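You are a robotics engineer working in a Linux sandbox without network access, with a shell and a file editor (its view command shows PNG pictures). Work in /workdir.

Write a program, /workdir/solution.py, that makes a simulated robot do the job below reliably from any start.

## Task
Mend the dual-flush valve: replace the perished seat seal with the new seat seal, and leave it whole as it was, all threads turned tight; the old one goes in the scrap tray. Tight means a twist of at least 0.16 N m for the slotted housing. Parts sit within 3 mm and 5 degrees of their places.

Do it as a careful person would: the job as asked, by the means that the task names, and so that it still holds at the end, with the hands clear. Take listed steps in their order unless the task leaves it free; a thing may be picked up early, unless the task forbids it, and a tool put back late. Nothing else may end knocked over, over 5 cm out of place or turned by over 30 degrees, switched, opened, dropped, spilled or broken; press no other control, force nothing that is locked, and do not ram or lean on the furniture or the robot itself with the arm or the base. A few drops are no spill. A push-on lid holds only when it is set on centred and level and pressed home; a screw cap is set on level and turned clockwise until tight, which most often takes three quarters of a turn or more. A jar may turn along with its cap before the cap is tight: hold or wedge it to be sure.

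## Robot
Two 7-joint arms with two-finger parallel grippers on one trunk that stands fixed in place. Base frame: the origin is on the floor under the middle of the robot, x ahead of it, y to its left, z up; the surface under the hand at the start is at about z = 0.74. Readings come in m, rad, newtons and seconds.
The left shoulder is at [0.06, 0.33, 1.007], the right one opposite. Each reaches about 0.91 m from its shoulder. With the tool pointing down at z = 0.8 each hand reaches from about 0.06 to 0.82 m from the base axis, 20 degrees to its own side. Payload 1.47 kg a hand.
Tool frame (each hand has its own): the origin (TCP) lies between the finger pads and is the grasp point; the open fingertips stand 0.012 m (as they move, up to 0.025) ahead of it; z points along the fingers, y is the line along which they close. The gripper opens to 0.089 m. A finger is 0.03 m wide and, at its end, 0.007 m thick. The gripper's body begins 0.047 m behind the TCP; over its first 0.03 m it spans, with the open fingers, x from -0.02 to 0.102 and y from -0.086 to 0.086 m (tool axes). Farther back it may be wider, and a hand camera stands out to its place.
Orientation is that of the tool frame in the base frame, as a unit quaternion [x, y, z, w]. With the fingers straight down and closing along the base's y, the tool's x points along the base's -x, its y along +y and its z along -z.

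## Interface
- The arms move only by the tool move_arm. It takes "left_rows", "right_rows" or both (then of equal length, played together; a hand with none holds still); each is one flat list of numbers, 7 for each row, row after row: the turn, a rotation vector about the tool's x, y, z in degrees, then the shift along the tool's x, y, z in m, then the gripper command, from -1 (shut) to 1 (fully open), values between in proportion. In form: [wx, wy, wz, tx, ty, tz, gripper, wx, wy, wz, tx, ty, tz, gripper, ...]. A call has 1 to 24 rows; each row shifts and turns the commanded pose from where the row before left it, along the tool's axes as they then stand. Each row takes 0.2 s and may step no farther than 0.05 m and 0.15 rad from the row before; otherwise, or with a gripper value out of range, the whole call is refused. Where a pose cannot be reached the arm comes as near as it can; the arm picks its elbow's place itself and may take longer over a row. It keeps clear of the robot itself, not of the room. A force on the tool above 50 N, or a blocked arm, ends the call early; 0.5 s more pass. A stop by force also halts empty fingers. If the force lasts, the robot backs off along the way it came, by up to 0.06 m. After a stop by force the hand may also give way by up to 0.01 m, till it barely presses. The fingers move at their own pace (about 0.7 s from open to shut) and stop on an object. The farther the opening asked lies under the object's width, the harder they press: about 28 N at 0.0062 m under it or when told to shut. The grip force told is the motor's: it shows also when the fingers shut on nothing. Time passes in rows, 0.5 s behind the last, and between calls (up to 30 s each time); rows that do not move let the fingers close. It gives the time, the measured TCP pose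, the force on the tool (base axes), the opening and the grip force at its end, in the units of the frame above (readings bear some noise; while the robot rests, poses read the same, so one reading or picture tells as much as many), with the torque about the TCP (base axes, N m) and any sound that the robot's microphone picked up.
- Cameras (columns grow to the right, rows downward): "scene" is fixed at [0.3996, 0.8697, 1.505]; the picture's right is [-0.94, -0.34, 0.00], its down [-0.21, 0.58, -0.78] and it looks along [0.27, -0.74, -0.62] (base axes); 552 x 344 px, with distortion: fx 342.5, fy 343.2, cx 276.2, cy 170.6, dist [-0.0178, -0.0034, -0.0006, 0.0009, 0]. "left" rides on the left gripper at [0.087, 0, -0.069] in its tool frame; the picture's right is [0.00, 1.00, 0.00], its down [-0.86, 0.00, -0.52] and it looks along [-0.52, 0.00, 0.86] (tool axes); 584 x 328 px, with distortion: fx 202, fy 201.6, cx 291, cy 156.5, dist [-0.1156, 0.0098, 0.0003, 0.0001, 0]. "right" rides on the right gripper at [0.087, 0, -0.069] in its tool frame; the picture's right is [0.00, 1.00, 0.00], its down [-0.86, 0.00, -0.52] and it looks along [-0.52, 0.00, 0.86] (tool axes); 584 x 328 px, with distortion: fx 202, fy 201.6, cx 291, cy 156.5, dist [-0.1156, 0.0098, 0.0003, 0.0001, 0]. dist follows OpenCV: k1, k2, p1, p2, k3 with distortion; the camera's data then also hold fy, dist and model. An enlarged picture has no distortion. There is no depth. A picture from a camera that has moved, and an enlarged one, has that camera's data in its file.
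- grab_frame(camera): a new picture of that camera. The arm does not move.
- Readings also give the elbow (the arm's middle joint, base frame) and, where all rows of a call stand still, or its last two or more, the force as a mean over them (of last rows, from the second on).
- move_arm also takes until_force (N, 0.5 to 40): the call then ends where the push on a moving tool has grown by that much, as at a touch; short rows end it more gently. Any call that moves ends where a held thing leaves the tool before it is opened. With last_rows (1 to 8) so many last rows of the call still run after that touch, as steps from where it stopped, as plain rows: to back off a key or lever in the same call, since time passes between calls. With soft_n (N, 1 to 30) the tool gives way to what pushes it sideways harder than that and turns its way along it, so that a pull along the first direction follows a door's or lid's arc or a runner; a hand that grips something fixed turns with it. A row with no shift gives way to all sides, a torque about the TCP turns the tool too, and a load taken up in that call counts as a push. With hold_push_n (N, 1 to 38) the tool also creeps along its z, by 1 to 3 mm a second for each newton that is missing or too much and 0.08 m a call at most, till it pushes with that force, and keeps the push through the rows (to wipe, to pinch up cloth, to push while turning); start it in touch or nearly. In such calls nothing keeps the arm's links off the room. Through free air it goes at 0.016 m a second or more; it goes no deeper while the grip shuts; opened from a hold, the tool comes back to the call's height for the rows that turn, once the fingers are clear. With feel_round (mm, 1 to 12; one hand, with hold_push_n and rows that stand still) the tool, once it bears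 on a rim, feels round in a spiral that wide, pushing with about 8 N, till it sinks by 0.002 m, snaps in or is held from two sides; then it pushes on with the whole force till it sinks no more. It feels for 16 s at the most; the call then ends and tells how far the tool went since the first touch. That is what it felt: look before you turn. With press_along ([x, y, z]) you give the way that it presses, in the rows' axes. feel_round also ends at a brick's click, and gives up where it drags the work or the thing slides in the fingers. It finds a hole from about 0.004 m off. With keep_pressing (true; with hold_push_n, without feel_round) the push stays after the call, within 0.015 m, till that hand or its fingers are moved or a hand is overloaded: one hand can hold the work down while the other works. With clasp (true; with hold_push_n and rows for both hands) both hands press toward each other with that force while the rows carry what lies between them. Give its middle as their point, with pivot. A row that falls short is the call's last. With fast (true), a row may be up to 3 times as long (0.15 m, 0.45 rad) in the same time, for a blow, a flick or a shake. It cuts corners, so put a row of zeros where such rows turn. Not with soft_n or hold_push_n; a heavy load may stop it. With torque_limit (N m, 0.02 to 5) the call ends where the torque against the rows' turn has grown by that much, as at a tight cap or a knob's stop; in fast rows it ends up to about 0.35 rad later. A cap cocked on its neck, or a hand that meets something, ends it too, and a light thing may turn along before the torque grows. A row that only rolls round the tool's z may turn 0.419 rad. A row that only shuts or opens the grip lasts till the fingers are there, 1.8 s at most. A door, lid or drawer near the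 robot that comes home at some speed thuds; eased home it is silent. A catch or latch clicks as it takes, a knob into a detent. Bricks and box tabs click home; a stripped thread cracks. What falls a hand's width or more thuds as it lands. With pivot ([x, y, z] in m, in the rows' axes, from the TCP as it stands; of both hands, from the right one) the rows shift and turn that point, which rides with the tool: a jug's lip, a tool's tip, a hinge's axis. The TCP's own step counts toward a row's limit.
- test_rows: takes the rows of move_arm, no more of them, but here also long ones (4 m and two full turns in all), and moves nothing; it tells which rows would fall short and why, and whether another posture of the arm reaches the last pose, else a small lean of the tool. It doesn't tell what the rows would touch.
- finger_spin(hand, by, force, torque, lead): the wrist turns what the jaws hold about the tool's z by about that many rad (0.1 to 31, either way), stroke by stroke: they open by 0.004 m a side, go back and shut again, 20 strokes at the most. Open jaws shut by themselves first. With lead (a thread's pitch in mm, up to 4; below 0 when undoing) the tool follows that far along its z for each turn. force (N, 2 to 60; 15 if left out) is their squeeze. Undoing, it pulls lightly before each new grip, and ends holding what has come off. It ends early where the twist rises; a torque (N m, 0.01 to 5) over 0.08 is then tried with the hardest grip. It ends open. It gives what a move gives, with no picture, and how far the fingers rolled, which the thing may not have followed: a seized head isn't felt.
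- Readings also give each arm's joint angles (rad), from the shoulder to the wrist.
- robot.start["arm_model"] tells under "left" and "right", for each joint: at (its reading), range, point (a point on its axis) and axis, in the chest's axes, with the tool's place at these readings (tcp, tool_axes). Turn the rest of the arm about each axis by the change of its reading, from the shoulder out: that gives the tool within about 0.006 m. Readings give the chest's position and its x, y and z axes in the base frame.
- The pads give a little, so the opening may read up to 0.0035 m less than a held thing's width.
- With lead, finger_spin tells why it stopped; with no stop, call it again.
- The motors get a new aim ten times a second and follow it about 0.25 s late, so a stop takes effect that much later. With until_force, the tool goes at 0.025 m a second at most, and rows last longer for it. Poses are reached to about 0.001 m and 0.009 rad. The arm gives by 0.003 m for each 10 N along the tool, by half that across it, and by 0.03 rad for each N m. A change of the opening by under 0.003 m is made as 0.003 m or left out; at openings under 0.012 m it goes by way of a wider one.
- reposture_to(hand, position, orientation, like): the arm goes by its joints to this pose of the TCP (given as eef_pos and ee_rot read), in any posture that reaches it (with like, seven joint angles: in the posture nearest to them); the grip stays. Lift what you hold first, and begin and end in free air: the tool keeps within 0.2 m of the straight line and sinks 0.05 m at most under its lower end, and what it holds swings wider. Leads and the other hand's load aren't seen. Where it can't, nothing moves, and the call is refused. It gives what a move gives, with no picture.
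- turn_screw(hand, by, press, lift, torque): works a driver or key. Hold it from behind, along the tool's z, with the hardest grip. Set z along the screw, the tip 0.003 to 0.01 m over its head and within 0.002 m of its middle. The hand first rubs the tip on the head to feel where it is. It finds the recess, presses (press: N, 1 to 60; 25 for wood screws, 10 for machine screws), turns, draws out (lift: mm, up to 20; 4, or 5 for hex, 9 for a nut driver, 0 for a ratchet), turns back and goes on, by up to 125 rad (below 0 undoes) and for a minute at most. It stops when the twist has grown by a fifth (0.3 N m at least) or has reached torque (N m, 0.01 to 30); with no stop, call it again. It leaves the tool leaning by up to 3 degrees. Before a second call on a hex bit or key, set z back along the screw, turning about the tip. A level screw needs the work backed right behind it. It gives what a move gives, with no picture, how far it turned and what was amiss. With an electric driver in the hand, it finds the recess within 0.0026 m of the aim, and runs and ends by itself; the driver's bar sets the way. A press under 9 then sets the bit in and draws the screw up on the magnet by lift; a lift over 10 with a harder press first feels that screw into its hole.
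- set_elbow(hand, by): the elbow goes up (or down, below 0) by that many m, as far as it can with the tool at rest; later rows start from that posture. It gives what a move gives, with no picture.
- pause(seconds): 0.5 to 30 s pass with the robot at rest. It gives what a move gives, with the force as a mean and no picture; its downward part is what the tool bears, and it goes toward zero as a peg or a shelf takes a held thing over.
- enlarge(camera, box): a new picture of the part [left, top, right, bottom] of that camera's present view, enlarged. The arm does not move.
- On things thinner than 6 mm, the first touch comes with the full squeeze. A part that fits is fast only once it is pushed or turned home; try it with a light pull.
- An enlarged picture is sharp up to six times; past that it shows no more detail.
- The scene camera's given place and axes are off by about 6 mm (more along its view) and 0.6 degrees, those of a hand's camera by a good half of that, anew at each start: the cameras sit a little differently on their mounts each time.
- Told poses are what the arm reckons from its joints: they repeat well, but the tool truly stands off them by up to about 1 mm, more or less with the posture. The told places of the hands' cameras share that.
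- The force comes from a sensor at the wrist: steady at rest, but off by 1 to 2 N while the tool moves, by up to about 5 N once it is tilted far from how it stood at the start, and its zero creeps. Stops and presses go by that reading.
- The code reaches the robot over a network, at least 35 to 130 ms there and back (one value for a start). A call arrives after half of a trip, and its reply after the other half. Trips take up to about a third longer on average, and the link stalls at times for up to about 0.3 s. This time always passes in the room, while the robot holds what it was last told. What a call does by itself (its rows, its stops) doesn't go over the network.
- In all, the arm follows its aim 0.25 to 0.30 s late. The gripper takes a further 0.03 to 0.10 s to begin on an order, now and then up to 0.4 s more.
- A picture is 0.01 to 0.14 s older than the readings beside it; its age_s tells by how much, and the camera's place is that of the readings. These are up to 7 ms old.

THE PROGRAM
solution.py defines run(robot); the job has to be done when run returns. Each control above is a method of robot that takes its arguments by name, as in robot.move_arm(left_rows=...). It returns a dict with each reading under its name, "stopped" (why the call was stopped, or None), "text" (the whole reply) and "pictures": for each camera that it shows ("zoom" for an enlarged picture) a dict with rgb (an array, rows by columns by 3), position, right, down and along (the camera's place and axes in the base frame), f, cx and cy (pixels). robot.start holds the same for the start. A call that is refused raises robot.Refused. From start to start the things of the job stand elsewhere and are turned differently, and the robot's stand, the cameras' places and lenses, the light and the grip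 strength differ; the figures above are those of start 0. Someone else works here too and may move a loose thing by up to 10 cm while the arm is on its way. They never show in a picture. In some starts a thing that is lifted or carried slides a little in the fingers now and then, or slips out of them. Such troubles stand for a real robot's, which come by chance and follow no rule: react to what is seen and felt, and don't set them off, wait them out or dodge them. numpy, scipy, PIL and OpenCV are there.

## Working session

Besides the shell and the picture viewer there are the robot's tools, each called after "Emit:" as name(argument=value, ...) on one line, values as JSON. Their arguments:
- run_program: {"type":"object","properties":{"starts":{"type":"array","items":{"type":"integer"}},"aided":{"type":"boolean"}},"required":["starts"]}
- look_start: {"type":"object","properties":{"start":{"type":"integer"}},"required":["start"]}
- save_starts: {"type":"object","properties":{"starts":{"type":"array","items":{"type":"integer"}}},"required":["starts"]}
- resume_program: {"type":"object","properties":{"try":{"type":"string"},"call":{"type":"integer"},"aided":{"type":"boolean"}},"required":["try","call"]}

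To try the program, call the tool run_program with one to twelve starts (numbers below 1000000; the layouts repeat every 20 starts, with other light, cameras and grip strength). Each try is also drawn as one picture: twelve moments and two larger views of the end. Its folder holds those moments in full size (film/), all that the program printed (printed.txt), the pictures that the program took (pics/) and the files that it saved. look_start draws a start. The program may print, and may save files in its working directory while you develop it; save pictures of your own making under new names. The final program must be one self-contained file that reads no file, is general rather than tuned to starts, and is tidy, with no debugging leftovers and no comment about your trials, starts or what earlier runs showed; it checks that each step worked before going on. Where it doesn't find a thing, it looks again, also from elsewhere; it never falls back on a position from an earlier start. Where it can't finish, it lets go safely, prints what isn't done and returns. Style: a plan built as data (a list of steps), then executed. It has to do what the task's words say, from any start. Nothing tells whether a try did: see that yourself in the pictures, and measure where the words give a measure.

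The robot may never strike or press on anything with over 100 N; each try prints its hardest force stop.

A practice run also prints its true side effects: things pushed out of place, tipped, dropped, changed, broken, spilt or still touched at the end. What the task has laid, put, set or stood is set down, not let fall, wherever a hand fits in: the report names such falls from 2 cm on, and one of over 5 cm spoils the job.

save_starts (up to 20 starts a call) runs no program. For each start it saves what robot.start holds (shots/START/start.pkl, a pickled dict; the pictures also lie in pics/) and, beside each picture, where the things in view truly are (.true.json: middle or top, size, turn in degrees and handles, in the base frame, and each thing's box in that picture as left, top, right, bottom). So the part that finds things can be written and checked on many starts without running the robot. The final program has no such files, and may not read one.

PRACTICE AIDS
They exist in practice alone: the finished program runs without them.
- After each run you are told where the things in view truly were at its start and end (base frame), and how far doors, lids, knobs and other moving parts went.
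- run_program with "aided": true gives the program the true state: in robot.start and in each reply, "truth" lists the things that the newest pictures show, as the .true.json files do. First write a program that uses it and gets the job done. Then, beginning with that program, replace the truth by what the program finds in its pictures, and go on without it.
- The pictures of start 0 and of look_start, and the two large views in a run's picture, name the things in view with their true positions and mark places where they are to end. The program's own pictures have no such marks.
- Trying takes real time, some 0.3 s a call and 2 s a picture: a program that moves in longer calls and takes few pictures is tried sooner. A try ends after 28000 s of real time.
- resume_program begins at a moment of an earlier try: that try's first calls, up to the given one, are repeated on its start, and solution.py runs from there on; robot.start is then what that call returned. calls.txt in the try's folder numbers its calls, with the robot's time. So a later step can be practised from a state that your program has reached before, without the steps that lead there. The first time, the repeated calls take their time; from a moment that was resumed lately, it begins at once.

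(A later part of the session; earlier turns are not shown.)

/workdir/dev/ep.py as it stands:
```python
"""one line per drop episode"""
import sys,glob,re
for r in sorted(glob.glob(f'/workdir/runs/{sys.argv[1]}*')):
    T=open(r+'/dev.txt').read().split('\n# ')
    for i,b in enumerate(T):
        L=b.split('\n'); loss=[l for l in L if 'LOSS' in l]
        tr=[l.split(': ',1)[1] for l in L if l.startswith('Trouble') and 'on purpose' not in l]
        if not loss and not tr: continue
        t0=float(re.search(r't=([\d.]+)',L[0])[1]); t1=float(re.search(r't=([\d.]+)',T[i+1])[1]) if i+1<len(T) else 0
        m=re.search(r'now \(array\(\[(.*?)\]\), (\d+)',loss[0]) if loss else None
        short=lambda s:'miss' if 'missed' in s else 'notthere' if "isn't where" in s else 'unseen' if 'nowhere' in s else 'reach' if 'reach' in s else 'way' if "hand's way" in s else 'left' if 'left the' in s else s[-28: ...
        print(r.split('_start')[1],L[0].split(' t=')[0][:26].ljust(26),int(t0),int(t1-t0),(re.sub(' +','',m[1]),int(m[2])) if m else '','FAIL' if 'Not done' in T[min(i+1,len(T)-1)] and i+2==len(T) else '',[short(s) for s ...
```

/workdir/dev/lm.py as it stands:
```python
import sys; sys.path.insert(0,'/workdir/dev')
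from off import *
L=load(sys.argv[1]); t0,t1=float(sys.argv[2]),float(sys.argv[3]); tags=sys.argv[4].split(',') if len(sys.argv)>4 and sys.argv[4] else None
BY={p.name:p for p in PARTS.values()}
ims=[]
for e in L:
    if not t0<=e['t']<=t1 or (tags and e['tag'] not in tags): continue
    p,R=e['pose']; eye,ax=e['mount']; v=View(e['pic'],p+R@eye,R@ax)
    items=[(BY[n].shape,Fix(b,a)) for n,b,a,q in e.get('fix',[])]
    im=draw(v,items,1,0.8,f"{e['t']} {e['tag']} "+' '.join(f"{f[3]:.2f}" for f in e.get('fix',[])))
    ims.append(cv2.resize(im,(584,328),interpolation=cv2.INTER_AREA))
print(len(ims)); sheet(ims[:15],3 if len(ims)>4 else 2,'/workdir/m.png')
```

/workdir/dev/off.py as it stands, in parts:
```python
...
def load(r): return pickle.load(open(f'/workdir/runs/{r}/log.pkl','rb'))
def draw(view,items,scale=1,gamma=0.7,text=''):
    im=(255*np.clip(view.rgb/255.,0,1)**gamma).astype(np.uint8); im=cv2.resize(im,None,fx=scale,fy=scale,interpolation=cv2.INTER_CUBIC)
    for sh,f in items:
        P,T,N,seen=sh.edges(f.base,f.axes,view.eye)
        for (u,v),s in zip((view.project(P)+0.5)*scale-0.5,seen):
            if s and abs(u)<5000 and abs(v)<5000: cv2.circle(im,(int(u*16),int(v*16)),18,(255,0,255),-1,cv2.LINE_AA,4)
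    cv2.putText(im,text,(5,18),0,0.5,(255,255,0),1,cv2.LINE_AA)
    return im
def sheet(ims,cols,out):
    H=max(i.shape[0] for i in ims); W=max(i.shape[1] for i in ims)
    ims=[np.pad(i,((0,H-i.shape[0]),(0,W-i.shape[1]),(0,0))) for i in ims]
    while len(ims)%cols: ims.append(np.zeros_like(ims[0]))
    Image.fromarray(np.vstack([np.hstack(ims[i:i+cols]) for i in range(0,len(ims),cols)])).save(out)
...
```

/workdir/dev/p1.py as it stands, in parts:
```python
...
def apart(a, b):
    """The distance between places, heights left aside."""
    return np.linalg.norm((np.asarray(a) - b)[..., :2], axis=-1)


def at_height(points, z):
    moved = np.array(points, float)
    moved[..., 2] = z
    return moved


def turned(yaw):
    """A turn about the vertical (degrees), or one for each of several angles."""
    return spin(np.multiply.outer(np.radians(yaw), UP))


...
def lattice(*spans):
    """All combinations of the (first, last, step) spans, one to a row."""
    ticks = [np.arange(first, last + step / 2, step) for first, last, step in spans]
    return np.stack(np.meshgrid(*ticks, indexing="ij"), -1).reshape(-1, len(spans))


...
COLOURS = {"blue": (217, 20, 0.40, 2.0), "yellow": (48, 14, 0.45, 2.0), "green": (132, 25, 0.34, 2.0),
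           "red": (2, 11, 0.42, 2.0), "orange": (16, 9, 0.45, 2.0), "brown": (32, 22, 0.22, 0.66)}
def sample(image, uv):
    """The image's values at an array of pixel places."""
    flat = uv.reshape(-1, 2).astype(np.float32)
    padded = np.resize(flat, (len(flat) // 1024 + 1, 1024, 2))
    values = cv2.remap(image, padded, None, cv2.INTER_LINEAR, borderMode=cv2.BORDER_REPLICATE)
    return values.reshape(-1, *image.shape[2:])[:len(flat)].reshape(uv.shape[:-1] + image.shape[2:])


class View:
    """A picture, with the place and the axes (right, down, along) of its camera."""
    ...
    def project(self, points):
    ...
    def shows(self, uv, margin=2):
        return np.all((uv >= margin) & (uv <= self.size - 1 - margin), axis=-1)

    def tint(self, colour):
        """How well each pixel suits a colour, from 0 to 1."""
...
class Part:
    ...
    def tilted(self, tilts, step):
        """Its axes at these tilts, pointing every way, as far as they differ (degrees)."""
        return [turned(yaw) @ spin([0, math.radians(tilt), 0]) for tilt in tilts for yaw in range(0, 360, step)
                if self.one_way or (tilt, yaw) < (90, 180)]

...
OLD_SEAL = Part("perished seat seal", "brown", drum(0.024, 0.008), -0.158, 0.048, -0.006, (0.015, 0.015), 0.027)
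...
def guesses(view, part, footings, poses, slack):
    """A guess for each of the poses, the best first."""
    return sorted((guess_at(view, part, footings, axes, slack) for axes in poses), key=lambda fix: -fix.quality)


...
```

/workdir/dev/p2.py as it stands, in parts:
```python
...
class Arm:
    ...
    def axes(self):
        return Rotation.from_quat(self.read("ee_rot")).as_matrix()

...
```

```bash
cd /workdir && python3 dev/ep.py 044_start92; python3 dev/ep.py 044_start99; awk '/# lay the perished/,0' runs/044_start92/dev.txt | cut -c1-200 | head -120
```

```text
92 take off the stop collar   47 63 ('-0.077,-0.134,0.009', 180)  []
92 lay the perished seal in t 319 615 ('0.08,-0.148,0.004', 0) FAIL ['way', 'way', 'unseen', 'unseen', 'unseen', 'unseen', 'unseen']
99 take off the top cap       19 166 ('-0.237,0.024,0.01', 180)  []
99 take off the housing       273 129 ('-0.031,0.113,0.028', 90)  []
99 take off the ballast ring  403 1184 ('-0.117,-0.002,0.017', 90) FAIL ['notthere', 'notthere', 'he place of the ballast ring', 'he place of the ballast ring', 'notthere', 'he place of the ballast ring', 'notthere']
# lay the perished seal in the scrap tray t=319.4 call=197
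  hand perished  t=337.8 q=0.94 tilt=2.2 err=[-1.1, 1.0, 1.7] T=0 yaw=-91.0
     slide [0.9, 0.0, -1.8] gap 0.0304 gf 12.6
   ! t=340.6 ['heard: thud']
  DROP mode 1
Trouble while trying to lay the perished seal in the scrap tray: dropped on purpose
  LOSS perished seat seal t 343.3 hand at [-0.027 -0.211  0.281] now (array([ 0.08 , -0.148,  0.004]), 0) True
  mouth g=0.77 q=0.78 shift [1.0, 1.3, -0.0] err [0.7, 1.5, 0.1]
  tray ([4.8, -1.1], 0)
  intray perished  t=352.2 NONE true=([0.69, 0.112, 0.744], 0) seen=True
  spot perished  t=354.6 q=0.52 tilt=0.0 err=[1.1, 2.1, 0.1] T=0 yaw=-110.0
  exam perished  t=354.6 q=0.46 tilt=0.0 err=[-1.3, 4.2, -0.1] T=0 yaw=-110.0
  spot perished  t=354.6 NONE true=([0.69, 0.112, 0.744], 0) seen=True
  spot perished  t=356.8 NONE true=([0.69, 0.112, 0.744], 0) seen=True
  spot perished  t=358.8 NONE true=([0.69, 0.112, 0.744], 0) seen=True
  spot perished  t=362.2 NONE true=([0.69, 0.112, 0.744], 0) seen=True
  spot perished  t=365.3 NONE true=([0.69, 0.112, 0.744], 0) seen=True
  spot perished  t=369.8 NONE true=([0.69, 0.112, 0.744], 0) seen=True
  spot perished  t=372.2 NONE true=([0.69, 0.112, 0.744], 0) seen=True
  spot perished  t=374.4 NONE true=([0.69, 0.112, 0.744], 0) seen=True
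  spot perished  t=380.3 NONE true=([0.69, 0.112, 0.744], 0) seen=True
  spot perished  t=382.6 NONE true=([0.69, 0.112, 0.744], 0) seen=True
  spot perished  t=392.1 q=0.52 tilt=0.0 err=[175.9, 462.4, 0.1] T=0 yaw=-110.0
  exam perished  t=395.4 q=0.11 tilt=19.9 err=[311.1, 367.8, 7.4] T=0 yaw=-110.0 ax=37
  spot perished  t=395.4 NONE true=([0.69, 0.112, 0.744], 0) seen=True
  spot perished  t=399.3 NONE true=([0.69, 0.112, 0.744], 0) seen=True
  spot perished  t=403.1 NONE true=([0.69, 0.112, 0.744], 0) seen=True
  spot perished  t=406.4 NONE true=([0.69, 0.112, 0.744], 0) seen=True
  spot perished  t=409.3 NONE true=([0.69, 0.112, 0.744], 0) seen=True
  spot perished  t=412.4 NONE true=([0.69, 0.112, 0.744], 0) seen=True
  spot perished  t=417.6 NONE true=([0.69, 0.112, 0.744], 0) seen=True
  spot perished  t=422.7 q=0.56 tilt=90.0 err=[253.1, -280.8, 20.1] T=0 yaw=-110.0 ax=120
  exam perished  t=425.5 NONE true=([0.69, 0.112, 0.744], 0) seen=True
  spot perished  t=425.5 NONE true=([0.69, 0.112, 0.744], 0) seen=True
  spot perished  t=429.1 NONE true=([0.69, 0.112, 0.744], 0) seen=True
  choose left pick at [ 0.08 -0.14] d 0.66 lean 42 swing 16 room -3.7 cost 0.0 spent 1
  near perished  t=443.0 q=0.88 tilt=0.0 err=[-3.1, -0.6, 0.3] T=0 yaw=-110.0
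Trouble while trying to lay the perished seal in the scrap tray: something is in the hand's way
  mouth g=0.74 q=0.81 shift [1.3, 1.0, -0.0] err [1.0, 1.2, 0.1]
  tray ([4.6, -1.8], 0)
  intray perished  t=458.5 NONE true=([0.69, 0.112, 0.744], 0) seen=True
  spot perished  t=461.0 q=0.65 tilt=0.0 err=[-2.3, 2.1, 0.1] T=0 yaw=-110.0
  exam perished  t=461.0 q=0.54 tilt=0.0 err=[-0.7, 1.4, 0.1] T=0 yaw=-110.0
  choose left pick at [ 0.08 -0.15] d 0.66 lean 42 swing 16 room -2.3 cost 0.0 spent 2
  near perished  t=470.2 q=0.85 tilt=0.0 err=[-0.7, 1.0, 0.4] T=0 yaw=-110.0
Trouble while trying to lay the perished seal in the scrap tray: something is in the hand's way
  mouth g=0.74 q=0.78 shift [1.4, 0.3, -0.0] err [1.0, 0.5, 0.1]
  tray ([3.6, -1.7], 0)
  intray perished  t=485.3 NONE true=([0.69, 0.112, 0.744], 0) seen=True
  spot perished  t=487.7 q=0.59 tilt=0.0 err=[0.3, 1.1, 0.1] T=0 yaw=-110.0
  exam perished  t=487.7 q=0.56 tilt=0.0 err=[-1.2, 1.3, 0.4] T=0 yaw=-110.0
  choose left pick at [ 0.07 -0.14] d 0.66 lean -48 swing 180 room 1.1 cost 0.05 spent 3
  near perished  t=500.7 q=0.85 tilt=5.0 err=[0.7, -1.2, 0.5] T=0 yaw=-110.0
  choose left lay at [-0.27 -0.31] d 0.47 lean -52 swing 89 room 18.9 cost 0.077 spent 1
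  spot perished  t=534.1 NONE true=([0.328, -0.063, 0.744], 0) seen=True
  spot perished  t=535.4 NONE true=([0.328, -0.063, 0.744], 0) seen=True
  spot perished  t=538.2 NONE true=([0.328, -0.063, 0.744], 0) seen=True
  spot perished  t=541.1 NONE true=([0.328, -0.063, 0.744], 0) seen=True
  spot perished  t=543.1 NONE true=([0.328, -0.063, 0.744], 0) seen=True
  spot perished  t=546.8 NONE true=([0.328, -0.063, 0.744], 0) seen=True
  spot perished  t=550.2 NONE true=([0.328, -0.063, 0.744], 0) seen=True
  spot perished  t=553.5 NONE true=([0.328, -0.063, 0.744], 0) seen=True
  spot perished  t=556.5 NONE true=([0.328, -0.063, 0.744], 0) seen=True
  spot perished  t=559.5 NONE true=([0.328, -0.063, 0.744], 0) seen=True
  spot perished  t=568.2 q=0.56 tilt=0.0 err=[704.4, 200.6, 0.1] T=0 yaw=124.0
  exam perished  t=571.5 NONE true=([0.328, -0.063, 0.744], 0) seen=True
  spot perished  t=571.5 NONE true=([0.328, -0.063, 0.744], 0) seen=True
  spot perished  t=574.2 NONE true=([0.328, -0.063, 0.744], 0) seen=True
  spot perished  t=576.9 NONE true=([0.328, -0.063, 0.744], 0) seen=True
  spot perished  t=581.5 NONE true=([0.328, -0.063, 0.744], 0) seen=True
  spot perished  t=584.4 NONE true=([0.328, -0.063, 0.744], 0) seen=True
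  spot perished  t=587.3 NONE true=([0.328, -0.063, 0.744], 0) seen=True
  spot perished  t=589.7 NONE true=([0.328, -0.063, 0.744], 0) seen=True
  spot perished  t=592.5 q=0.58 tilt=90.0 err=[408.2, 92.5, 20.1] T=0 yaw=124.0 ax=120
  exam perished  t=595.4 NONE true=([0.328, -0.063, 0.744], 0) seen=True
  spot perished  t=595.4 NONE true=([0.328, -0.063, 0.744], 0) seen=True
  spot perished  t=598.2 NONE true=([0.328, -0.063, 0.744], 0) seen=True
Trouble while trying to lay the perished seal in the scrap tray: the perished seat seal is nowhere to be seen
  mouth g=0.76 q=0.80 shift [1.1, 1.3, -0.0] err [0.8, 1.6, 0.1]
  tray ([3.7, -2.0], 0)
  intray perished  t=610.5 NONE true=([0.328, -0.063, 0.744], 0) seen=True
  spot perished  t=614.7 NONE true=([0.328, -0.063, 0.744], 0) seen=True
  spot perished  t=616.8 NONE true=([0.328, -0.063, 0.744], 0) seen=True
  spot perished  t=618.8 NONE true=([0.328, -0.063, 0.744], 0) seen=True
  spot perished  t=621.9 NONE true=([0.328, -0.063, 0.744], 0) seen=True
  spot perished  t=624.0 NONE true=([0.328, -0.063, 0.744], 0) seen=True
  spot perished  t=628.4 NONE true=([0.328, -0.063, 0.744], 0) seen=True
  spot perished  t=631.8 NONE true=([0.328, -0.063, 0.744], 0) seen=True
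  spot perished  t=635.1 NONE true=([0.328, -0.063, 0.744], 0) seen=True
  spot perished  t=637.9 NONE true=([0.328, -0.063, 0.744], 0) seen=True
  spot perished  t=641.0 NONE true=([0.328, -0.063, 0.744], 0) seen=True
  spot perished  t=649.7 q=0.57 tilt=0.0 err=[706.8, 203.2, 0.1] T=0 yaw=124.0
  exam perished  t=652.1 q=0.04 tilt=25.4 err=[700.6, 202.3, 8.0] T=0 yaw=124.0 ax=63
  spot perished  t=652.1 NONE true=([0.328, -0.063, 0.744], 0) seen=True
  spot perished  t=655.5 NONE true=([0.328, -0.063, 0.744], 0) seen=True
  spot perished  t=658.1 NONE true=([0.328, -0.063, 0.744], 0) seen=True
  spot perished  t=662.9 NONE true=([0.328, -0.063, 0.744], 0) seen=True
  spot perished  t=665.8 NONE true=([0.328, -0.063, 0.744], 0) seen=True
  spot perished  t=668.4 NONE true=([0.328, -0.063, 0.744], 0) seen=True
  spot perished  t=670.9 NONE true=([0.328, -0.063, 0.744], 0) seen=True
  spot perished  t=674.7 q=0.61 tilt=90.0 err=[408.5, 91.0, 20.1] T=0 yaw=124.0 ax=120
  exam perished  t=678.4 NONE true=([0.328, -0.063, 0.744], 0) seen=True
  spot perished  t=678.4 NONE true=([0.328, -0.063, 0.744], 0) seen=True
  spot perished  t=682.0 NONE true=([0.328, -0.063, 0.744], 0) seen=True
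Trouble while trying to lay the perished seal in the scrap tray: the perished seat seal is nowhere to be seen
  mouth g=0.74 q=0.81 shift [0.9, 1.1, -0.0] err [0.6, 1.3, 0.1]
  tray ([5.1, -0.6], 0)
  intray perished  t=694.3 NONE true=([0.328, -0.063, 0.744], 0) seen=True
  spot perished  t=698.4 NONE true=([0.328, -0.063, 0.744], 0) seen=True
  spot perished  t=699.8 NONE true=([0.328, -0.063, 0.744], 0) seen=True
  spot perished  t=702.6 NONE true=([0.328, -0.063, 0.744], 0) seen=True
  spot perished  t=706.3 NONE true=([0.328, -0.063, 0.744], 0) seen=True
  spot perished  t=708.3 NONE true=([0.328, -0.063, 0.744], 0) seen=True
  spot perished  t=712.8 NONE true=([0.328, -0.063, 0.744], 0) seen=True
  spot perished  t=716.2 NONE true=([0.328, -0.063, 0.744], 0) seen=True
  spot perished  t=718.7 NONE true=([0.328, -0.063, 0.744], 0) seen=True
  spot perished  t=722.3 NONE true=([0.328, -0.063, 0.744], 0) seen=True
  spot perished  t=725.4 NONE true=([0.328, -0.063, 0.744], 0) seen=True
  spot perished  t=734.4 q=0.61 tilt=0.0 err=[706.0, 206.0, 0.1] T=0 yaw=124.0
  exam perished  t=737.7 NONE true=([0.328, -0.063, 0.744], 0) seen=True
```

```bash
cd /workdir && cat dev/off.py | head -60; python3 dev/lm.py 044_start92 354 355; cp m.png m1.png; python3 dev/lm.py 044_start92 530 542
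```

```text
import sys,pickle,json; sys.path.insert(0,'/workdir/dev')
from p1 import *
from PIL import Image
PARTS={'cap':CAP,'collar':COLLAR,'housing':HOUSING,'ring':RING,'float':FLOAT,'disc':DISC,'old':OLD_SEAL,'new':NEW_SEAL}
def load(r): return pickle.load(open(f'/workdir/runs/{r}/log.pkl','rb'))
def draw(view,items,scale=1,gamma=0.7,text=''):
    im=(255*np.clip(view.rgb/255.,0,1)**gamma).astype(np.uint8); im=cv2.resize(im,None,fx=scale,fy=scale,interpolation=cv2.INTER_CUBIC)
    for sh,f in items:
        P,T,N,seen=sh.edges(f.base,f.axes,view.eye)
        for (u,v),s in zip((view.project(P)+0.5)*scale-0.5,seen):
            if s and abs(u)<5000 and abs(v)<5000: cv2.circle(im,(int(u*16),int(v*16)),18,(255,0,255),-1,cv2.LINE_AA,4)
    cv2.putText(im,text,(5,18),0,0.5,(255,255,0),1,cv2.LINE_AA)
    return im
def sheet(ims,cols,out):
    H=max(i.shape[0] for i in ims); W=max(i.shape[1] for i in ims)
    ims=[np.pad(i,((0,H-i.shape[0]),(0,W-i.shape[1]),(0,0))) for i in ims]
    while len(ims)%cols: ims.append(np.zeros_like(ims[0]))
    Image.fromarray(np.vstack([np.hstack(ims[i:i+cols]) for i in range(0,len(ims),cols)])).save(out)
def calib(pic,p,R):
    t=View(pic); eye,axes=R.T@(t.eye-p),R.T@t.axes; v=View(pic,eye,axes)
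    sh=lattice((-0.009,0.009,0.0015),(-0.009,0.009,0.0015),(-0.012,0.012,0.003))@axes.T
    g=match(v,OpenFingers(),None,sh,slack=0.0012)
    f=fit(v,OpenFingers(),g,[0.005]*3,[0.35]*3,Fix(np.zeros(3)))
    return f.axes.T@(eye-f.base),f.axes.T@axes,g,f,v,eye,axes
2
4
```

View /workdir/m.png

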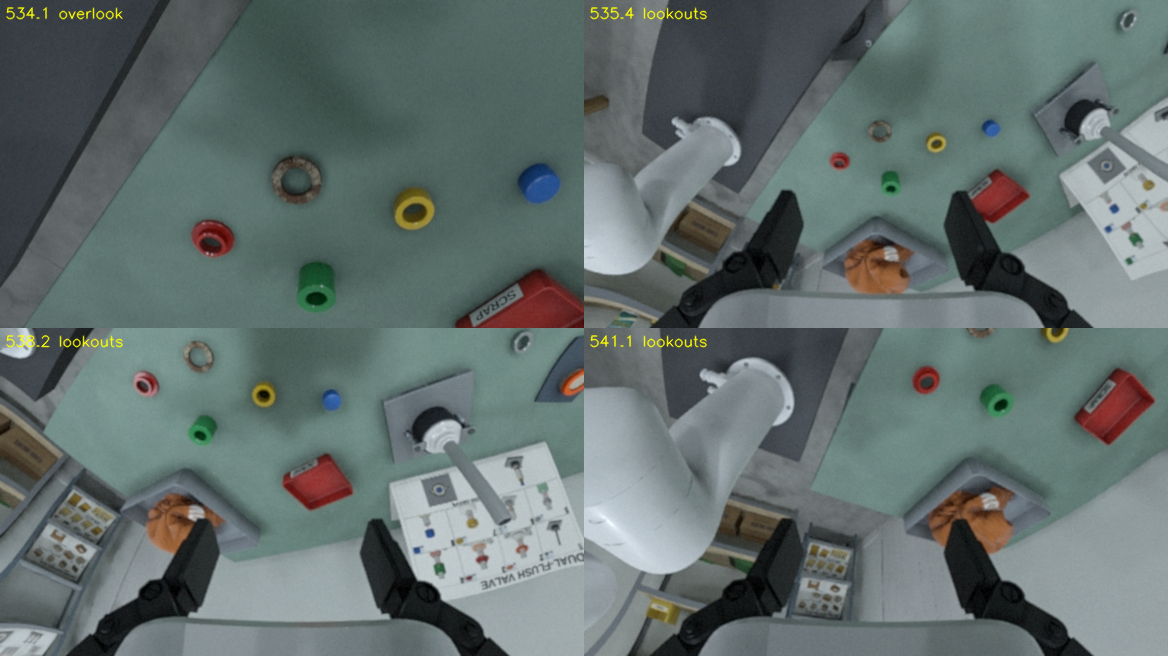

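```bash
cd /workdir && cat > dev/br.py <<'EOF'
import sys,glob; sys.path.insert(0,'/workdir/dev')
from off import *
out=[]
for r in sorted(glob.glob('/workdir/runs/04[0-4]_*')+glob.glob('/workdir/runs/03[4-9]_*')):
    try: L=pickle.load(open(r+'/log.pkl','rb'))
    except Exception as e: continue
    for e in L:
        t=e['truth'].get('perished seat seal')
        if not t or t['tilt']>3 or t['centre'][2]>0.752 or e['tag'] not in('overlook','lookouts','lies_in_tray','examine'): continue
        if e['pic']['rgb'].shape[1]!=584 and False: continue
        p,R=e['pose']; eye,ax=e['mount']
        out.append((r.split('/')[-1],e['t'],e['tag'],e['pic'],p+R@eye,R@ax,np.array(t['centre'])))
print(len(out)); pickle.dump(out,open('/workdir/dev/br.pkl','wb'))
EOF
python3 dev/br.py
cat > dev/br2.py <<'EOF'
import sys,glob; sys.path.insert(0,'/workdir/dev')
from off import *
D=pickle.load(open('/workdir/dev/br.pkl','rb')); seen={}
a=np.linspace(0,2*np.pi,40)
for r,t,tag,pic,eye,ax,c in D:
    v=View(pic,eye,ax); P=c+np.stack([0.0195*np.cos(a),0.0195*np.sin(a),0*a+0.004],-1); uv=v.project(P)
    if not v.shows(uv).all() or np.linalg.norm(c-eye)>0.55: continue
    key=(r,c[2]>0.746)
    if seen.get(key,0)>=1: continue
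    seen[key]=seen.get(key,0)+1
    hsv=sample(cv2.cvtColor(v.smooth/255,cv2.COLOR_RGB2HSV),uv); rgb=np.log(sample(v.smooth,uv)+3)
    q=lambda x:np.round(np.percentile(x,[15,50,85]),2).tolist()
    hue=(hsv[:,0]+180)%360-180
    print(r,tag[:6],'tray' if c[2]>0.746 else 'tabl','H',np.round(np.percentile(hue,[15,50,85])).tolist(),'S',q(hsv[:,1]),'V',q(hsv[:,2]),'r-g',q(rgb[:,0]-rgb[:,1]),'g-b',q(rgb[:,1]-rgb[:,2]),'tint',round(float(sample(v.tint('brown'),uv).mean()),2))
EOF
python3 dev/br2.py | head -70
```

```text
2519
034_start54 overlo tray H [22.0, 27.0, 38.0] S [0.24, 0.35, 0.44] V [0.25, 0.29, 0.36] r-g [0.09, 0.2, 0.29] g-b [0.17, 0.19, 0.25] tint 0.87
034_start56 overlo tray H [12.0, 18.0, 23.0] S [0.38, 0.48, 0.57] V [0.27, 0.33, 0.41] r-g [0.26, 0.37, 0.58] g-b [0.2, 0.21, 0.24] tint 0.9
034_start57 overlo tray H [14.0, 18.0, 22.0] S [0.42, 0.47, 0.54] V [0.26, 0.33, 0.44] r-g [0.29, 0.37, 0.5] g-b [0.19, 0.21, 0.26] tint 0.96
034_start58 overlo tray H [16.0, 22.0, 28.0] S [0.32, 0.41, 0.51] V [0.29, 0.38, 0.43] r-g [0.18, 0.28, 0.43] g-b [0.18, 0.21, 0.24] tint 0.99
034_start59 examin tabl H [29.0, 37.0, 45.0] S [0.29, 0.37, 0.47] V [0.25, 0.3, 0.35] r-g [0.07, 0.14, 0.27] g-b [0.26, 0.29, 0.34] tint 0.97
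034_start59 overlo tray H [18.0, 21.0, 27.0] S [0.4, 0.48, 0.56] V [0.3, 0.37, 0.45] r-g [0.23, 0.37, 0.49] g-b [0.24, 0.27, 0.3] tint 0.99
034_start60 overlo tray H [20.0, 24.0, 29.0] S [0.4, 0.47, 0.54] V [0.23, 0.28, 0.35] r-g [0.22, 0.33, 0.41] g-b [0.24, 0.28, 0.31] tint 1.0
034_start61 overlo tray H [19.0, 25.0, 29.0] S [0.35, 0.42, 0.52] V [0.28, 0.33, 0.39] r-g [0.19, 0.28, 0.42] g-b [0.21, 0.25, 0.28] tint 1.0
034_start62 overlo tray H [9.0, 16.0, 27.0] S [0.34, 0.48, 0.59] V [0.25, 0.32, 0.39] r-g [0.21, 0.41, 0.69] g-b [0.16, 0.18, 0.22] tint 0.77
034_start63 overlo tray H [19.0, 25.0, 31.0] S [0.25, 0.33, 0.43] V [0.23, 0.27, 0.34] r-g [0.12, 0.2, 0.32] g-b [0.15, 0.17, 0.2] tint 0.89
034_start64 overlo tray H [13.0, 20.0, 26.0] S [0.26, 0.35, 0.47] V [0.26, 0.32, 0.38] r-g [0.16, 0.26, 0.44] g-b [0.13, 0.15, 0.17] tint 0.83
034_start65 overlo tray H [20.0, 24.0, 30.0] S [0.32, 0.39, 0.47] V [0.35, 0.41, 0.51] r-g [0.18, 0.26, 0.35] g-b [0.2, 0.22, 0.26] tint 1.0
034_start66 overlo tray H [17.0, 19.0, 24.0] S [0.43, 0.51, 0.56] V [0.3, 0.36, 0.42] r-g [0.29, 0.42, 0.49] g-b [0.23, 0.25, 0.29] tint 0.99
037_start67 overlo tray H [7.0, 14.0, 29.0] S [0.21, 0.41, 0.51] V [0.35, 0.45, 0.57] r-g [0.11, 0.36, 0.58] g-b [0.09, 0.11, 0.13] tint 0.45
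037_start68 overlo tray H [18.0, 21.0, 27.0] S [0.34, 0.4, 0.49] V [0.23, 0.29, 0.35] r-g [0.2, 0.29, 0.4] g-b [0.19, 0.21, 0.24] tint 1.0
037_start69 overlo tray H [16.0, 21.0, 27.0] S [0.36, 0.45, 0.52] V [0.28, 0.35, 0.44] r-g [0.22, 0.32, 0.44] g-b [0.2, 0.21, 0.25] tint 0.99
037_start70 overlo tray H [17.0, 20.0, 26.0] S [0.24, 0.32, 0.4] V [0.29, 0.35, 0.42] r-g [0.15, 0.23, 0.33] g-b [0.13, 0.14, 0.17] tint 0.88
037_start71 overlo tray H [14.0, 16.0, 20.0] S [0.4, 0.48, 0.53] V [0.32, 0.4, 0.46] r-g [0.3, 0.43, 0.5] g-b [0.17, 0.2, 0.25] tint 0.94
037_start72 overlo tray H [21.0, 23.0, 27.0] S [0.43, 0.52, 0.6] V [0.24, 0.29, 0.36] r-g [0.27, 0.36, 0.47] g-b [0.27, 0.32, 0.37] tint 0.98
037_start73 overlo tabl H [23.0, 29.0, 35.0] S [0.36, 0.46, 0.55] V [0.2, 0.25, 0.33] r-g [0.16, 0.26, 0.38] g-b [0.27, 0.32, 0.35] tint 1.0
037_start73 overlo tray H [18.0, 24.0, 30.0] S [0.35, 0.48, 0.56] V [0.31, 0.34, 0.42] r-g [0.19, 0.34, 0.48] g-b [0.23, 0.28, 0.31] tint 0.99
037_start74 overlo tray H [14.0, 21.0, 28.0] S [0.34, 0.43, 0.5] V [0.25, 0.33, 0.42] r-g [0.2, 0.3, 0.47] g-b [0.18, 0.2, 0.24] tint 0.97
037_start75 overlo tray H [16.0, 21.0, 25.0] S [0.45, 0.52, 0.58] V [0.32, 0.42, 0.51] r-g [0.29, 0.39, 0.54] g-b [0.26, 0.28, 0.32] tint 0.97
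037_start76 overlo tray H [11.0, 18.0, 23.0] S [0.29, 0.4, 0.49] V [0.31, 0.41, 0.48] r-g [0.19, 0.31, 0.46] g-b [0.13, 0.15, 0.17] tint 0.84
037_start77 overlo tray H [15.0, 18.0, 24.0] S [0.29, 0.36, 0.44] V [0.24, 0.29, 0.38] r-g [0.19, 0.29, 0.37] g-b [0.13, 0.15, 0.18] tint 0.94
037_start78 overlo tray H [18.0, 25.0, 30.0] S [0.35, 0.42, 0.5] V [0.31, 0.39, 0.45] r-g [0.19, 0.27, 0.43] g-b [0.21, 0.24, 0.27] tint 1.0
038_start0 overlo tray H [13.0, 18.0, 23.0] S [0.42, 0.49, 0.55] V [0.26, 0.32, 0.37] r-g [0.3, 0.41, 0.53] g-b [0.2, 0.22, 0.28] tint 0.94
038_start2 overlo tray H [16.0, 22.0, 28.0] S [0.38, 0.47, 0.57] V [0.29, 0.35, 0.4] r-g [0.21, 0.33, 0.52] g-b [0.24, 0.27, 0.3] tint 0.99
038_start4 overlo tray H [14.0, 19.0, 24.0] S [0.38, 0.47, 0.53] V [0.18, 0.24, 0.3] r-g [0.25, 0.35, 0.51] g-b [0.19, 0.21, 0.24] tint 0.92
038_start5 overlo tray H [14.0, 17.0, 24.0] S [0.37, 0.45, 0.48] V [0.34, 0.42, 0.48] r-g [0.25, 0.39, 0.43] g-b [0.18, 0.19, 0.23] tint 0.97
038_start8 overlo tray H [14.0, 20.0, 32.0] S [0.33, 0.48, 0.58] V [0.32, 0.37, 0.41] r-g [0.16, 0.38, 0.55] g-b [0.22, 0.24, 0.26] tint 0.93
038_start9 overlo tray H [18.0, 19.0, 26.0] S [0.44, 0.51, 0.57] V [0.26, 0.33, 0.48] r-g [0.28, 0.42, 0.47] g-b [0.25, 0.27, 0.32] tint 0.99
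039_start10 overlo tray H [15.0, 24.0, 29.0] S [0.33, 0.43, 0.55] V [0.18, 0.24, 0.3] r-g [0.18, 0.29, 0.5] g-b [0.2, 0.23, 0.27] tint 0.95
039_start11 overlo tray H [18.0, 19.0, 25.0] S [0.32, 0.4, 0.46] V [0.38, 0.44, 0.53] r-g [0.21, 0.31, 0.38] g-b [0.16, 0.19, 0.22] tint 0.99
039_start12 lookou tabl H [32.0, 37.0, 40.0] S [0.35, 0.4, 0.47] V [0.33, 0.37, 0.44] r-g [0.12, 0.16, 0.25] g-b [0.3, 0.32, 0.37] tint 1.0
039_start12 overlo tray H [19.0, 25.0, 29.0] S [0.47, 0.56, 0.64] V [0.29, 0.33, 0.42] r-g [0.27, 0.39, 0.55] g-b [0.33, 0.37, 0.41] tint 0.91
039_start13 overlo tray H [12.0, 19.0, 26.0] S [0.34, 0.46, 0.56] V [0.36, 0.45, 0.49] r-g [0.22, 0.37, 0.58] g-b [0.19, 0.21, 0.23] tint 0.9
039_start14 overlo tray H [14.0, 20.0, 24.0] S [0.34, 0.45, 0.52] V [0.33, 0.42, 0.51] r-g [0.23, 0.33, 0.49] g-b [0.18, 0.2, 0.23] tint 0.97
039_start15 overlo tray H [18.0, 24.0, 28.0] S [0.38, 0.46, 0.55] V [0.28, 0.34, 0.41] r-g [0.22, 0.31, 0.46] g-b [0.25, 0.27, 0.31] tint 1.0
039_start2 overlo tray H [16.0, 23.0, 27.0] S [0.39, 0.47, 0.58] V [0.29, 0.34, 0.39] r-g [0.23, 0.33, 0.54] g-b [0.24, 0.27, 0.31] tint 0.98
039_start6 overlo tray H [17.0, 21.0, 27.0] S [0.42, 0.49, 0.57] V [0.23, 0.27, 0.34] r-g [0.25, 0.36, 0.49] g-b [0.24, 0.27, 0.29] tint 0.98
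041_start79 overlo tray H [15.0, 20.0, 25.0] S [0.41, 0.48, 0.58] V [0.3, 0.38, 0.45] r-g [0.27, 0.35, 0.54] g-b [0.23, 0.25, 0.28] tint 0.99
041_start80 overlo tray H [21.0, 25.0, 31.0] S [0.31, 0.4, 0.48] V [0.23, 0.29, 0.38] r-g [0.15, 0.25, 0.36] g-b [0.2, 0.23, 0.26] tint 0.99
041_start81 overlo tray H [15.0, 23.0, 26.0] S [0.33, 0.42, 0.5] V [0.28, 0.35, 0.41] r-g [0.2, 0.29, 0.47] g-b [0.18, 0.2, 0.23] tint 0.97
041_start82 overlo tray H [21.0, 26.0, 31.0] S [0.32, 0.41, 0.49] V [0.25, 0.29, 0.35] r-g [0.16, 0.24, 0.38] g-b [0.21, 0.25, 0.29] tint 1.0
041_start83 overlo tray H [20.0, 24.0, 30.0] S [0.31, 0.41, 0.49] V [0.26, 0.31, 0.39] r-g [0.17, 0.28, 0.39] g-b [0.19, 0.22, 0.25] tint 0.99
041_start85 overlo tray H [15.0, 23.0, 29.0] S [0.29, 0.4, 0.5] V [0.22, 0.28, 0.32] r-g [0.16, 0.27, 0.44] g-b [0.17, 0.19, 0.22] tint 0.93
041_start86 overlo tray H [23.0, 28.0, 32.0] S [0.35, 0.41, 0.49] V [0.32, 0.38, 0.43] r-g [0.18, 0.25, 0.33] g-b [0.24, 0.27, 0.31] tint 1.0
041_start87 overlo tray H [19.0, 25.0, 31.0] S [0.33, 0.43, 0.52] V [0.32, 0.39, 0.47] r-g [0.17, 0.28, 0.41] g-b [0.22, 0.25, 0.29] tint 1.0
041_start88 overlo tray H [15.0, 18.0, 23.0] S [0.42, 0.48, 0.53] V [0.34, 0.43, 0.53] r-g [0.29, 0.39, 0.5] g-b [0.2, 0.22, 0.27] tint 0.97
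041_start89 overlo tray H [18.0, 23.0, 28.0] S [0.34, 0.42, 0.49] V [0.26, 0.32, 0.4] r-g [0.21, 0.28, 0.39] g-b [0.19, 0.21, 0.25] tint 0.99
041_start94 overlo tray H [23.0, 27.0, 33.0] S [0.32, 0.39, 0.46] V [0.29, 0.37, 0.45] r-g [0.15, 0.24, 0.32] g-b [0.21, 0.24, 0.27] tint 0.99
042_start84 overlo tray H [19.0, 23.0, 29.0] S [0.29, 0.36, 0.45] V [0.25, 0.32, 0.39] r-g [0.15, 0.24, 0.35] g-b [0.16, 0.18, 0.22] tint 0.95
042_start94 overlo tray H [22.0, 26.0, 32.0] S [0.32, 0.41, 0.48] V [0.28, 0.35, 0.41] r-g [0.16, 0.26, 0.35] g-b [0.21, 0.24, 0.28] tint 0.99
043_start79 overlo tray H [16.0, 20.0, 24.0] S [0.4, 0.48, 0.56] V [0.3, 0.38, 0.46] r-g [0.28, 0.36, 0.52] g-b [0.22, 0.25, 0.29] tint 1.0
043_start80 overlo tray H [20.0, 25.0, 32.0] S [0.3, 0.39, 0.47] V [0.25, 0.3, 0.41] r-g [0.15, 0.24, 0.35] g-b [0.19, 0.22, 0.25] tint 0.99
043_start81 overlo tray H [14.0, 21.0, 24.0] S [0.36, 0.43, 0.51] V [0.3, 0.38, 0.43] r-g [0.25, 0.31, 0.49] g-b [0.18, 0.2, 0.23] tint 0.96
043_start82 overlo tray H [15.0, 24.0, 27.0] S [0.37, 0.45, 0.54] V [0.27, 0.33, 0.38] r-g [0.22, 0.31, 0.5] g-b [0.21, 0.23, 0.28] tint 0.99
043_start83 overlo tray H [19.0, 25.0, 31.0] S [0.29, 0.4, 0.5] V [0.26, 0.31, 0.38] r-g [0.15, 0.26, 0.41] g-b [0.19, 0.22, 0.24] tint 0.98
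043_start85 overlo tray H [17.0, 25.0, 31.0] S [0.27, 0.37, 0.47] V [0.22, 0.28, 0.33] r-g [0.14, 0.24, 0.37] g-b [0.17, 0.19, 0.22] tint 0.94
043_start86 overlo tray H [23.0, 29.0, 33.0] S [0.34, 0.42, 0.49] V [0.32, 0.37, 0.45] r-g [0.16, 0.24, 0.34] g-b [0.24, 0.26, 0.3] tint 1.0
043_start87 overlo tray H [21.0, 26.0, 31.0] S [0.33, 0.41, 0.49] V [0.34, 0.41, 0.48] r-g [0.16, 0.26, 0.37] g-b [0.21, 0.25, 0.29] tint 1.0
043_start88 overlo tray H [17.0, 19.0, 24.0] S [0.39, 0.45, 0.52] V [0.33, 0.41, 0.5] r-g [0.27, 0.36, 0.46] g-b [0.2, 0.22, 0.27] tint 0.99
043_start89 overlo tray H [16.0, 22.0, 24.0] S [0.36, 0.43, 0.49] V [0.26, 0.34, 0.43] r-g [0.24, 0.3, 0.44] g-b [0.18, 0.2, 0.24] tint 0.97
043_start90 overlo tray H [16.0, 22.0, 25.0] S [0.32, 0.39, 0.46] V [0.27, 0.34, 0.39] r-g [0.2, 0.27, 0.4] g-b [0.15, 0.18, 0.21] tint 0.97
043_start91 overlo tray H [18.0, 22.0, 28.0] S [0.36, 0.43, 0.53] V [0.26, 0.32, 0.39] r-g [0.21, 0.3, 0.43] g-b [0.2, 0.23, 0.27] tint 1.0
044_start100 overlo tray H [19.0, 23.0, 26.0] S [0.35, 0.44, 0.51] V [0.26, 0.32, 0.38] r-g [0.22, 0.3, 0.41] g-b [0.2, 0.24, 0.27] tint 1.0
044_start102 overlo tray H [25.0, 30.0, 35.0] S [0.32, 0.39, 0.49] V [0.28, 0.34, 0.43] r-g [0.14, 0.2, 0.32] g-b [0.23, 0.26, 0.31] tint 1.0
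044_start92 overlo tabl H [33.0, 40.0, 61.0] S [0.12, 0.18, 0.26] V [0.19, 0.25, 0.3] r-g [0.0, 0.06, 0.12] g-b [0.11, 0.14, 0.17] tint 0.35
044_start95 overlo tabl H [28.0, 38.0, 46.0] S [0.21, 0.26, 0.36] V [0.28, 0.36, 0.43] r-g [0.05, 0.1, 0.21] g-b [0.18, 0.19, 0.22] tint 0.73
```

```bash
cd /workdir && cat > dev/br3.py <<'EOF'
import sys,glob; sys.path.insert(0,'/workdir/dev')
from off import *
import p1
out=[]
for r in sorted(glob.glob('/workdir/runs/04[0-4]_*')+glob.glob('/workdir/runs/03[4-9]_*')):
    try: L=pickle.load(open(r+'/log.pkl','rb'))
    except Exception as e: continue
    n=dict(full=0,empty=0,table=0)
    for e in L:
        t=e['truth'].get('perished seat seal'); tr=e['truth'].get('scrap')
        if e['tag'] not in('overlook','lookouts','lies_in_tray','examine'): continue
        p,R=e['pose']; eye,ax=e['mount']; eye=p+R@eye; ax=R@ax
        c=t and np.array(t['centre']); v=View(e['pic'],eye,ax)
        if tr and v.shows(v.project(np.array(tr['top'])),40) and np.linalg.norm(eye-tr['top'])<0.5:
            full=t and apart(c,tr['top'])<0.07 and c[2]<0.77
            k='full' if full else 'empty'
            if (e['tag']=='lies_in_tray' if full else (t and n[k]<1 or e['tag']=='lies_in_tray' and t)) and n[k]<2:
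                n[k]+=1; out.append((k,r.split('/')[-1],e['t'],e['pic'],eye,ax,c,tr))
        if t and t['tilt']<3 and c[2]<0.746 and v.shows(v.project(c),20) and np.linalg.norm(eye-c)<0.6 and n['table']<6:
            n['table']+=1; out.append(('table',r.split('/')[-1],e['t'],e['pic'],eye,ax,c,tr))
print(len(out)); pickle.dump(out,open('/workdir/dev/br.pkl','wb'))
EOF
python3 dev/br3.py
cat > dev/br4.py <<'EOF'
import sys,glob; sys.path.insert(0,'/workdir/dev')
from off import *
import p1
D=pickle.load(open('/workdir/dev/br.pkl','rb'))
for col in eval(sys.argv[1]):
    p1.COLOURS['brown']=col; res=dict(full=[],empty=[],table=[])
    for k,r,t,pic,eye,ax,c,tr in D:
        v=View(pic,eye,ax)
        if k=='table': fl=at_height(c,0.74)+lattice((-0.02,0.02,0.003),(-0.02,0.02,0.003),(0,0,1)); poses=OLD_SEAL.ends
        else: fl=at_height(tr['top'],0.744)+lattice(*[(-0.054,0.054,0.003)]*2,(0,0,1))@turned(tr['yaw']).T; poses=OLD_SEAL.ends+OLD_SEAL.tilted([90],30)
        res[k].append((round(guesses(v,OLD_SEAL,fl,poses,0.003)[0].quality,2),r[4:]))
    print(col)
    for k in res: s=sorted(res[k],reverse=k=='empty'); print('  ',k,len(s),'median',s[len(s)//2][0],s[:6])
EOF
python3 dev/br4.py "[(32,22,0.22,0.66),(37,29,0.13,0.66),(39,29,0.11,0.66),(36,30,0.13,0.64)]"
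```

```text
177
(32, 22, 0.22, 0.66)
   full 71 median 1.0 [(0.57, 'start67'), (0.6, 'start7'), (0.61, 'start7'), (0.82, 'start64'), (0.85, 'start70'), (0.9, 'start63')]
   empty 87 median 0.29 [(0.47, 'start12'), (0.42, 'start9'), (0.41, 'start2'), (0.4, 'start2'), (0.39, 'start72'), (0.38, 'start59')]
   table 19 median 0.95 [(0.09, 'start92'), (0.33, 'start92'), (0.42, 'start92'), (0.51, 'start92'), (0.61, 'start92'), (0.63, 'start59')]
(37, 29, 0.13, 0.66)
   full 71 median 1.0 [(0.6, 'start7'), (0.6, 'start7'), (0.87, 'start67'), (0.93, 'start12'), (0.99, 'start64'), (0.99, 'start68')]
   empty 87 median 0.35 [(0.48, 'start12'), (0.46, 'start81'), (0.46, 'start2'), (0.46, 'start13'), (0.45, 'start89'), (0.45, 'start2')]
   table 19 median 1.0 [(0.33, 'start92'), (0.67, 'start92'), (0.74, 'start92'), (0.82, 'start92'), (0.9, 'start59'), (0.91, 'start92')]
(39, 29, 0.11, 0.66)
   full 71 median 1.0 [(0.59, 'start7'), (0.6, 'start7'), (0.92, 'start67'), (0.93, 'start12'), (0.98, 'start68'), (0.99, 'start71')]
   empty 87 median 0.34 [(0.46, 'start12'), (0.45, 'start72'), (0.44, 'start87'), (0.44, 'start2'), (0.44, 'start2'), (0.42, 'start9')]
   table 19 median 1.0 [(0.4, 'start92'), (0.73, 'start92'), (0.79, 'start92'), (0.89, 'start92'), (0.91, 'start59'), (0.94, 'start92')]
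(36, 30, 0.13, 0.64)
   full 71 median 1.0 [(0.58, 'start7'), (0.59, 'start7'), (0.88, 'start12'), (0.88, 'start67'), (0.95, 'start72'), (0.99, 'start57')]
   empty 87 median 0.37 [(0.5, 'start81'), (0.49, 'start13'), (0.48, 'start89'), (0.48, 'start69'), (0.48, 'start12'), (0.47, 'start81')]
   table 19 median 1.0 [(0.33, 'start92'), (0.67, 'start92'), (0.74, 'start92'), (0.82, 'start92'), (0.9, 'start59'), (0.91, 'start92')]
```

```bash
cd /workdir && cat > dev/br5.py <<'EOF'
import sys,glob; sys.path.insert(0,'/workdir/dev')
from off import *
import p1
D=pickle.load(open('/workdir/dev/br.pkl','rb'))
p1.COLOURS['brown']=(39,29,0.11,0.66); ims=[]; res=dict(full=[],empty=[])
for k,r,t,pic,eye,ax,c,tr in D:
    if k=='table': continue
    v=View(pic,eye,ax)
    fl=at_height(tr['top'],0.744)+lattice(*[(-0.054,0.054,0.003)]*2,(0,0,1))@turned(tr['yaw']).T
    f=guesses(v,OLD_SEAL,fl,OLD_SEAL.ends,0.003)[0]; s=guesses(v,OLD_SEAL,fl,OLD_SEAL.tilted([90],30),0.003)[0]
    b=max(f,s,key=lambda x:x.quality)
    inner=sample(v.tint('brown'),v.project(b.base+0.004*b.axis+0.0195*(turned(np.arange(0,360,10))@[1,0,0])@b.axes.T)).mean()
    res[k].append((round(f.quality,2),round(s.quality,2),round(float(inner),2),r[4:],int(pic['f'])))
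    if (k=='empty' and b.quality>0.42) or (k=='full' and b.quality<0.95):
        ims.append(cv2.resize(draw(v,[(OLD_SEAL.shape,b)],1,0.8,f'{k} {r} {f.quality:.2f} {s.quality:.2f}'),(584,328)))
for k in res:
    for j in range(3): print(k,j,sorted(res[k],key=lambda x:x[j],reverse=k=='empty')[:6])
sheet(ims[:12],3,'/workdir/m.png')
EOF
python3 dev/br5.py
```

```text
full 0 [(0.35, 0.6, 0.71, 'start7', 562), (0.51, 0.59, 0.76, 'start7', 565), (0.92, 0.66, 0.86, 'start67', 565), (0.93, 0.62, 0.91, 'start12', 557), (0.98, 0.71, 1.0, 'start68', 572), (0.99, 0.95, 1.0, 'start71', 630)]
full 1 [(0.99, 0.59, 0.97, 'start72', 565), (0.51, 0.59, 0.76, 'start7', 565), (1.0, 0.6, 1.0, 'start69', 568), (1.0, 0.6, 1.0, 'start15', 570), (0.35, 0.6, 0.71, 'start7', 562), (1.0, 0.61, 1.0, 'start54', 570)]
full 2 [(0.35, 0.6, 0.71, 'start7', 562), (0.51, 0.59, 0.76, 'start7', 565), (0.92, 0.66, 0.86, 'start67', 565), (0.93, 0.62, 0.91, 'start12', 557), (0.99, 0.59, 0.97, 'start72', 565), (1.0, 0.61, 1.0, 'start54', 570)]
empty 0 [(0.46, 0.39, 0.38, 'start12', 202), (0.45, 0.38, 0.45, 'start72', 202), (0.44, 0.38, 0.24, 'start2', 202), (0.44, 0.39, 0.24, 'start2', 202), (0.44, 0.32, 0.27, 'start87', 202), (0.42, 0.39, 0.25, 'start9', 202)]
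empty 1 [(0.39, 0.39, 0.32, 'start75', 202), (0.42, 0.39, 0.25, 'start9', 202), (0.46, 0.39, 0.38, 'start12', 202), (0.44, 0.39, 0.24, 'start2', 202), (0.38, 0.38, 0.28, 'start61', 202), (0.45, 0.38, 0.45, 'start72', 202)]
empty 2 [(0.45, 0.38, 0.45, 'start72', 202), (0.36, 0.38, 0.45, 'start7', 202), (0.33, 0.33, 0.42, 'start86', 202), (0.36, 0.36, 0.4, 'start79', 202), (0.37, 0.29, 0.39, 'start3', 202), (0.35, 0.34, 0.39, 'start79', 202)]
```

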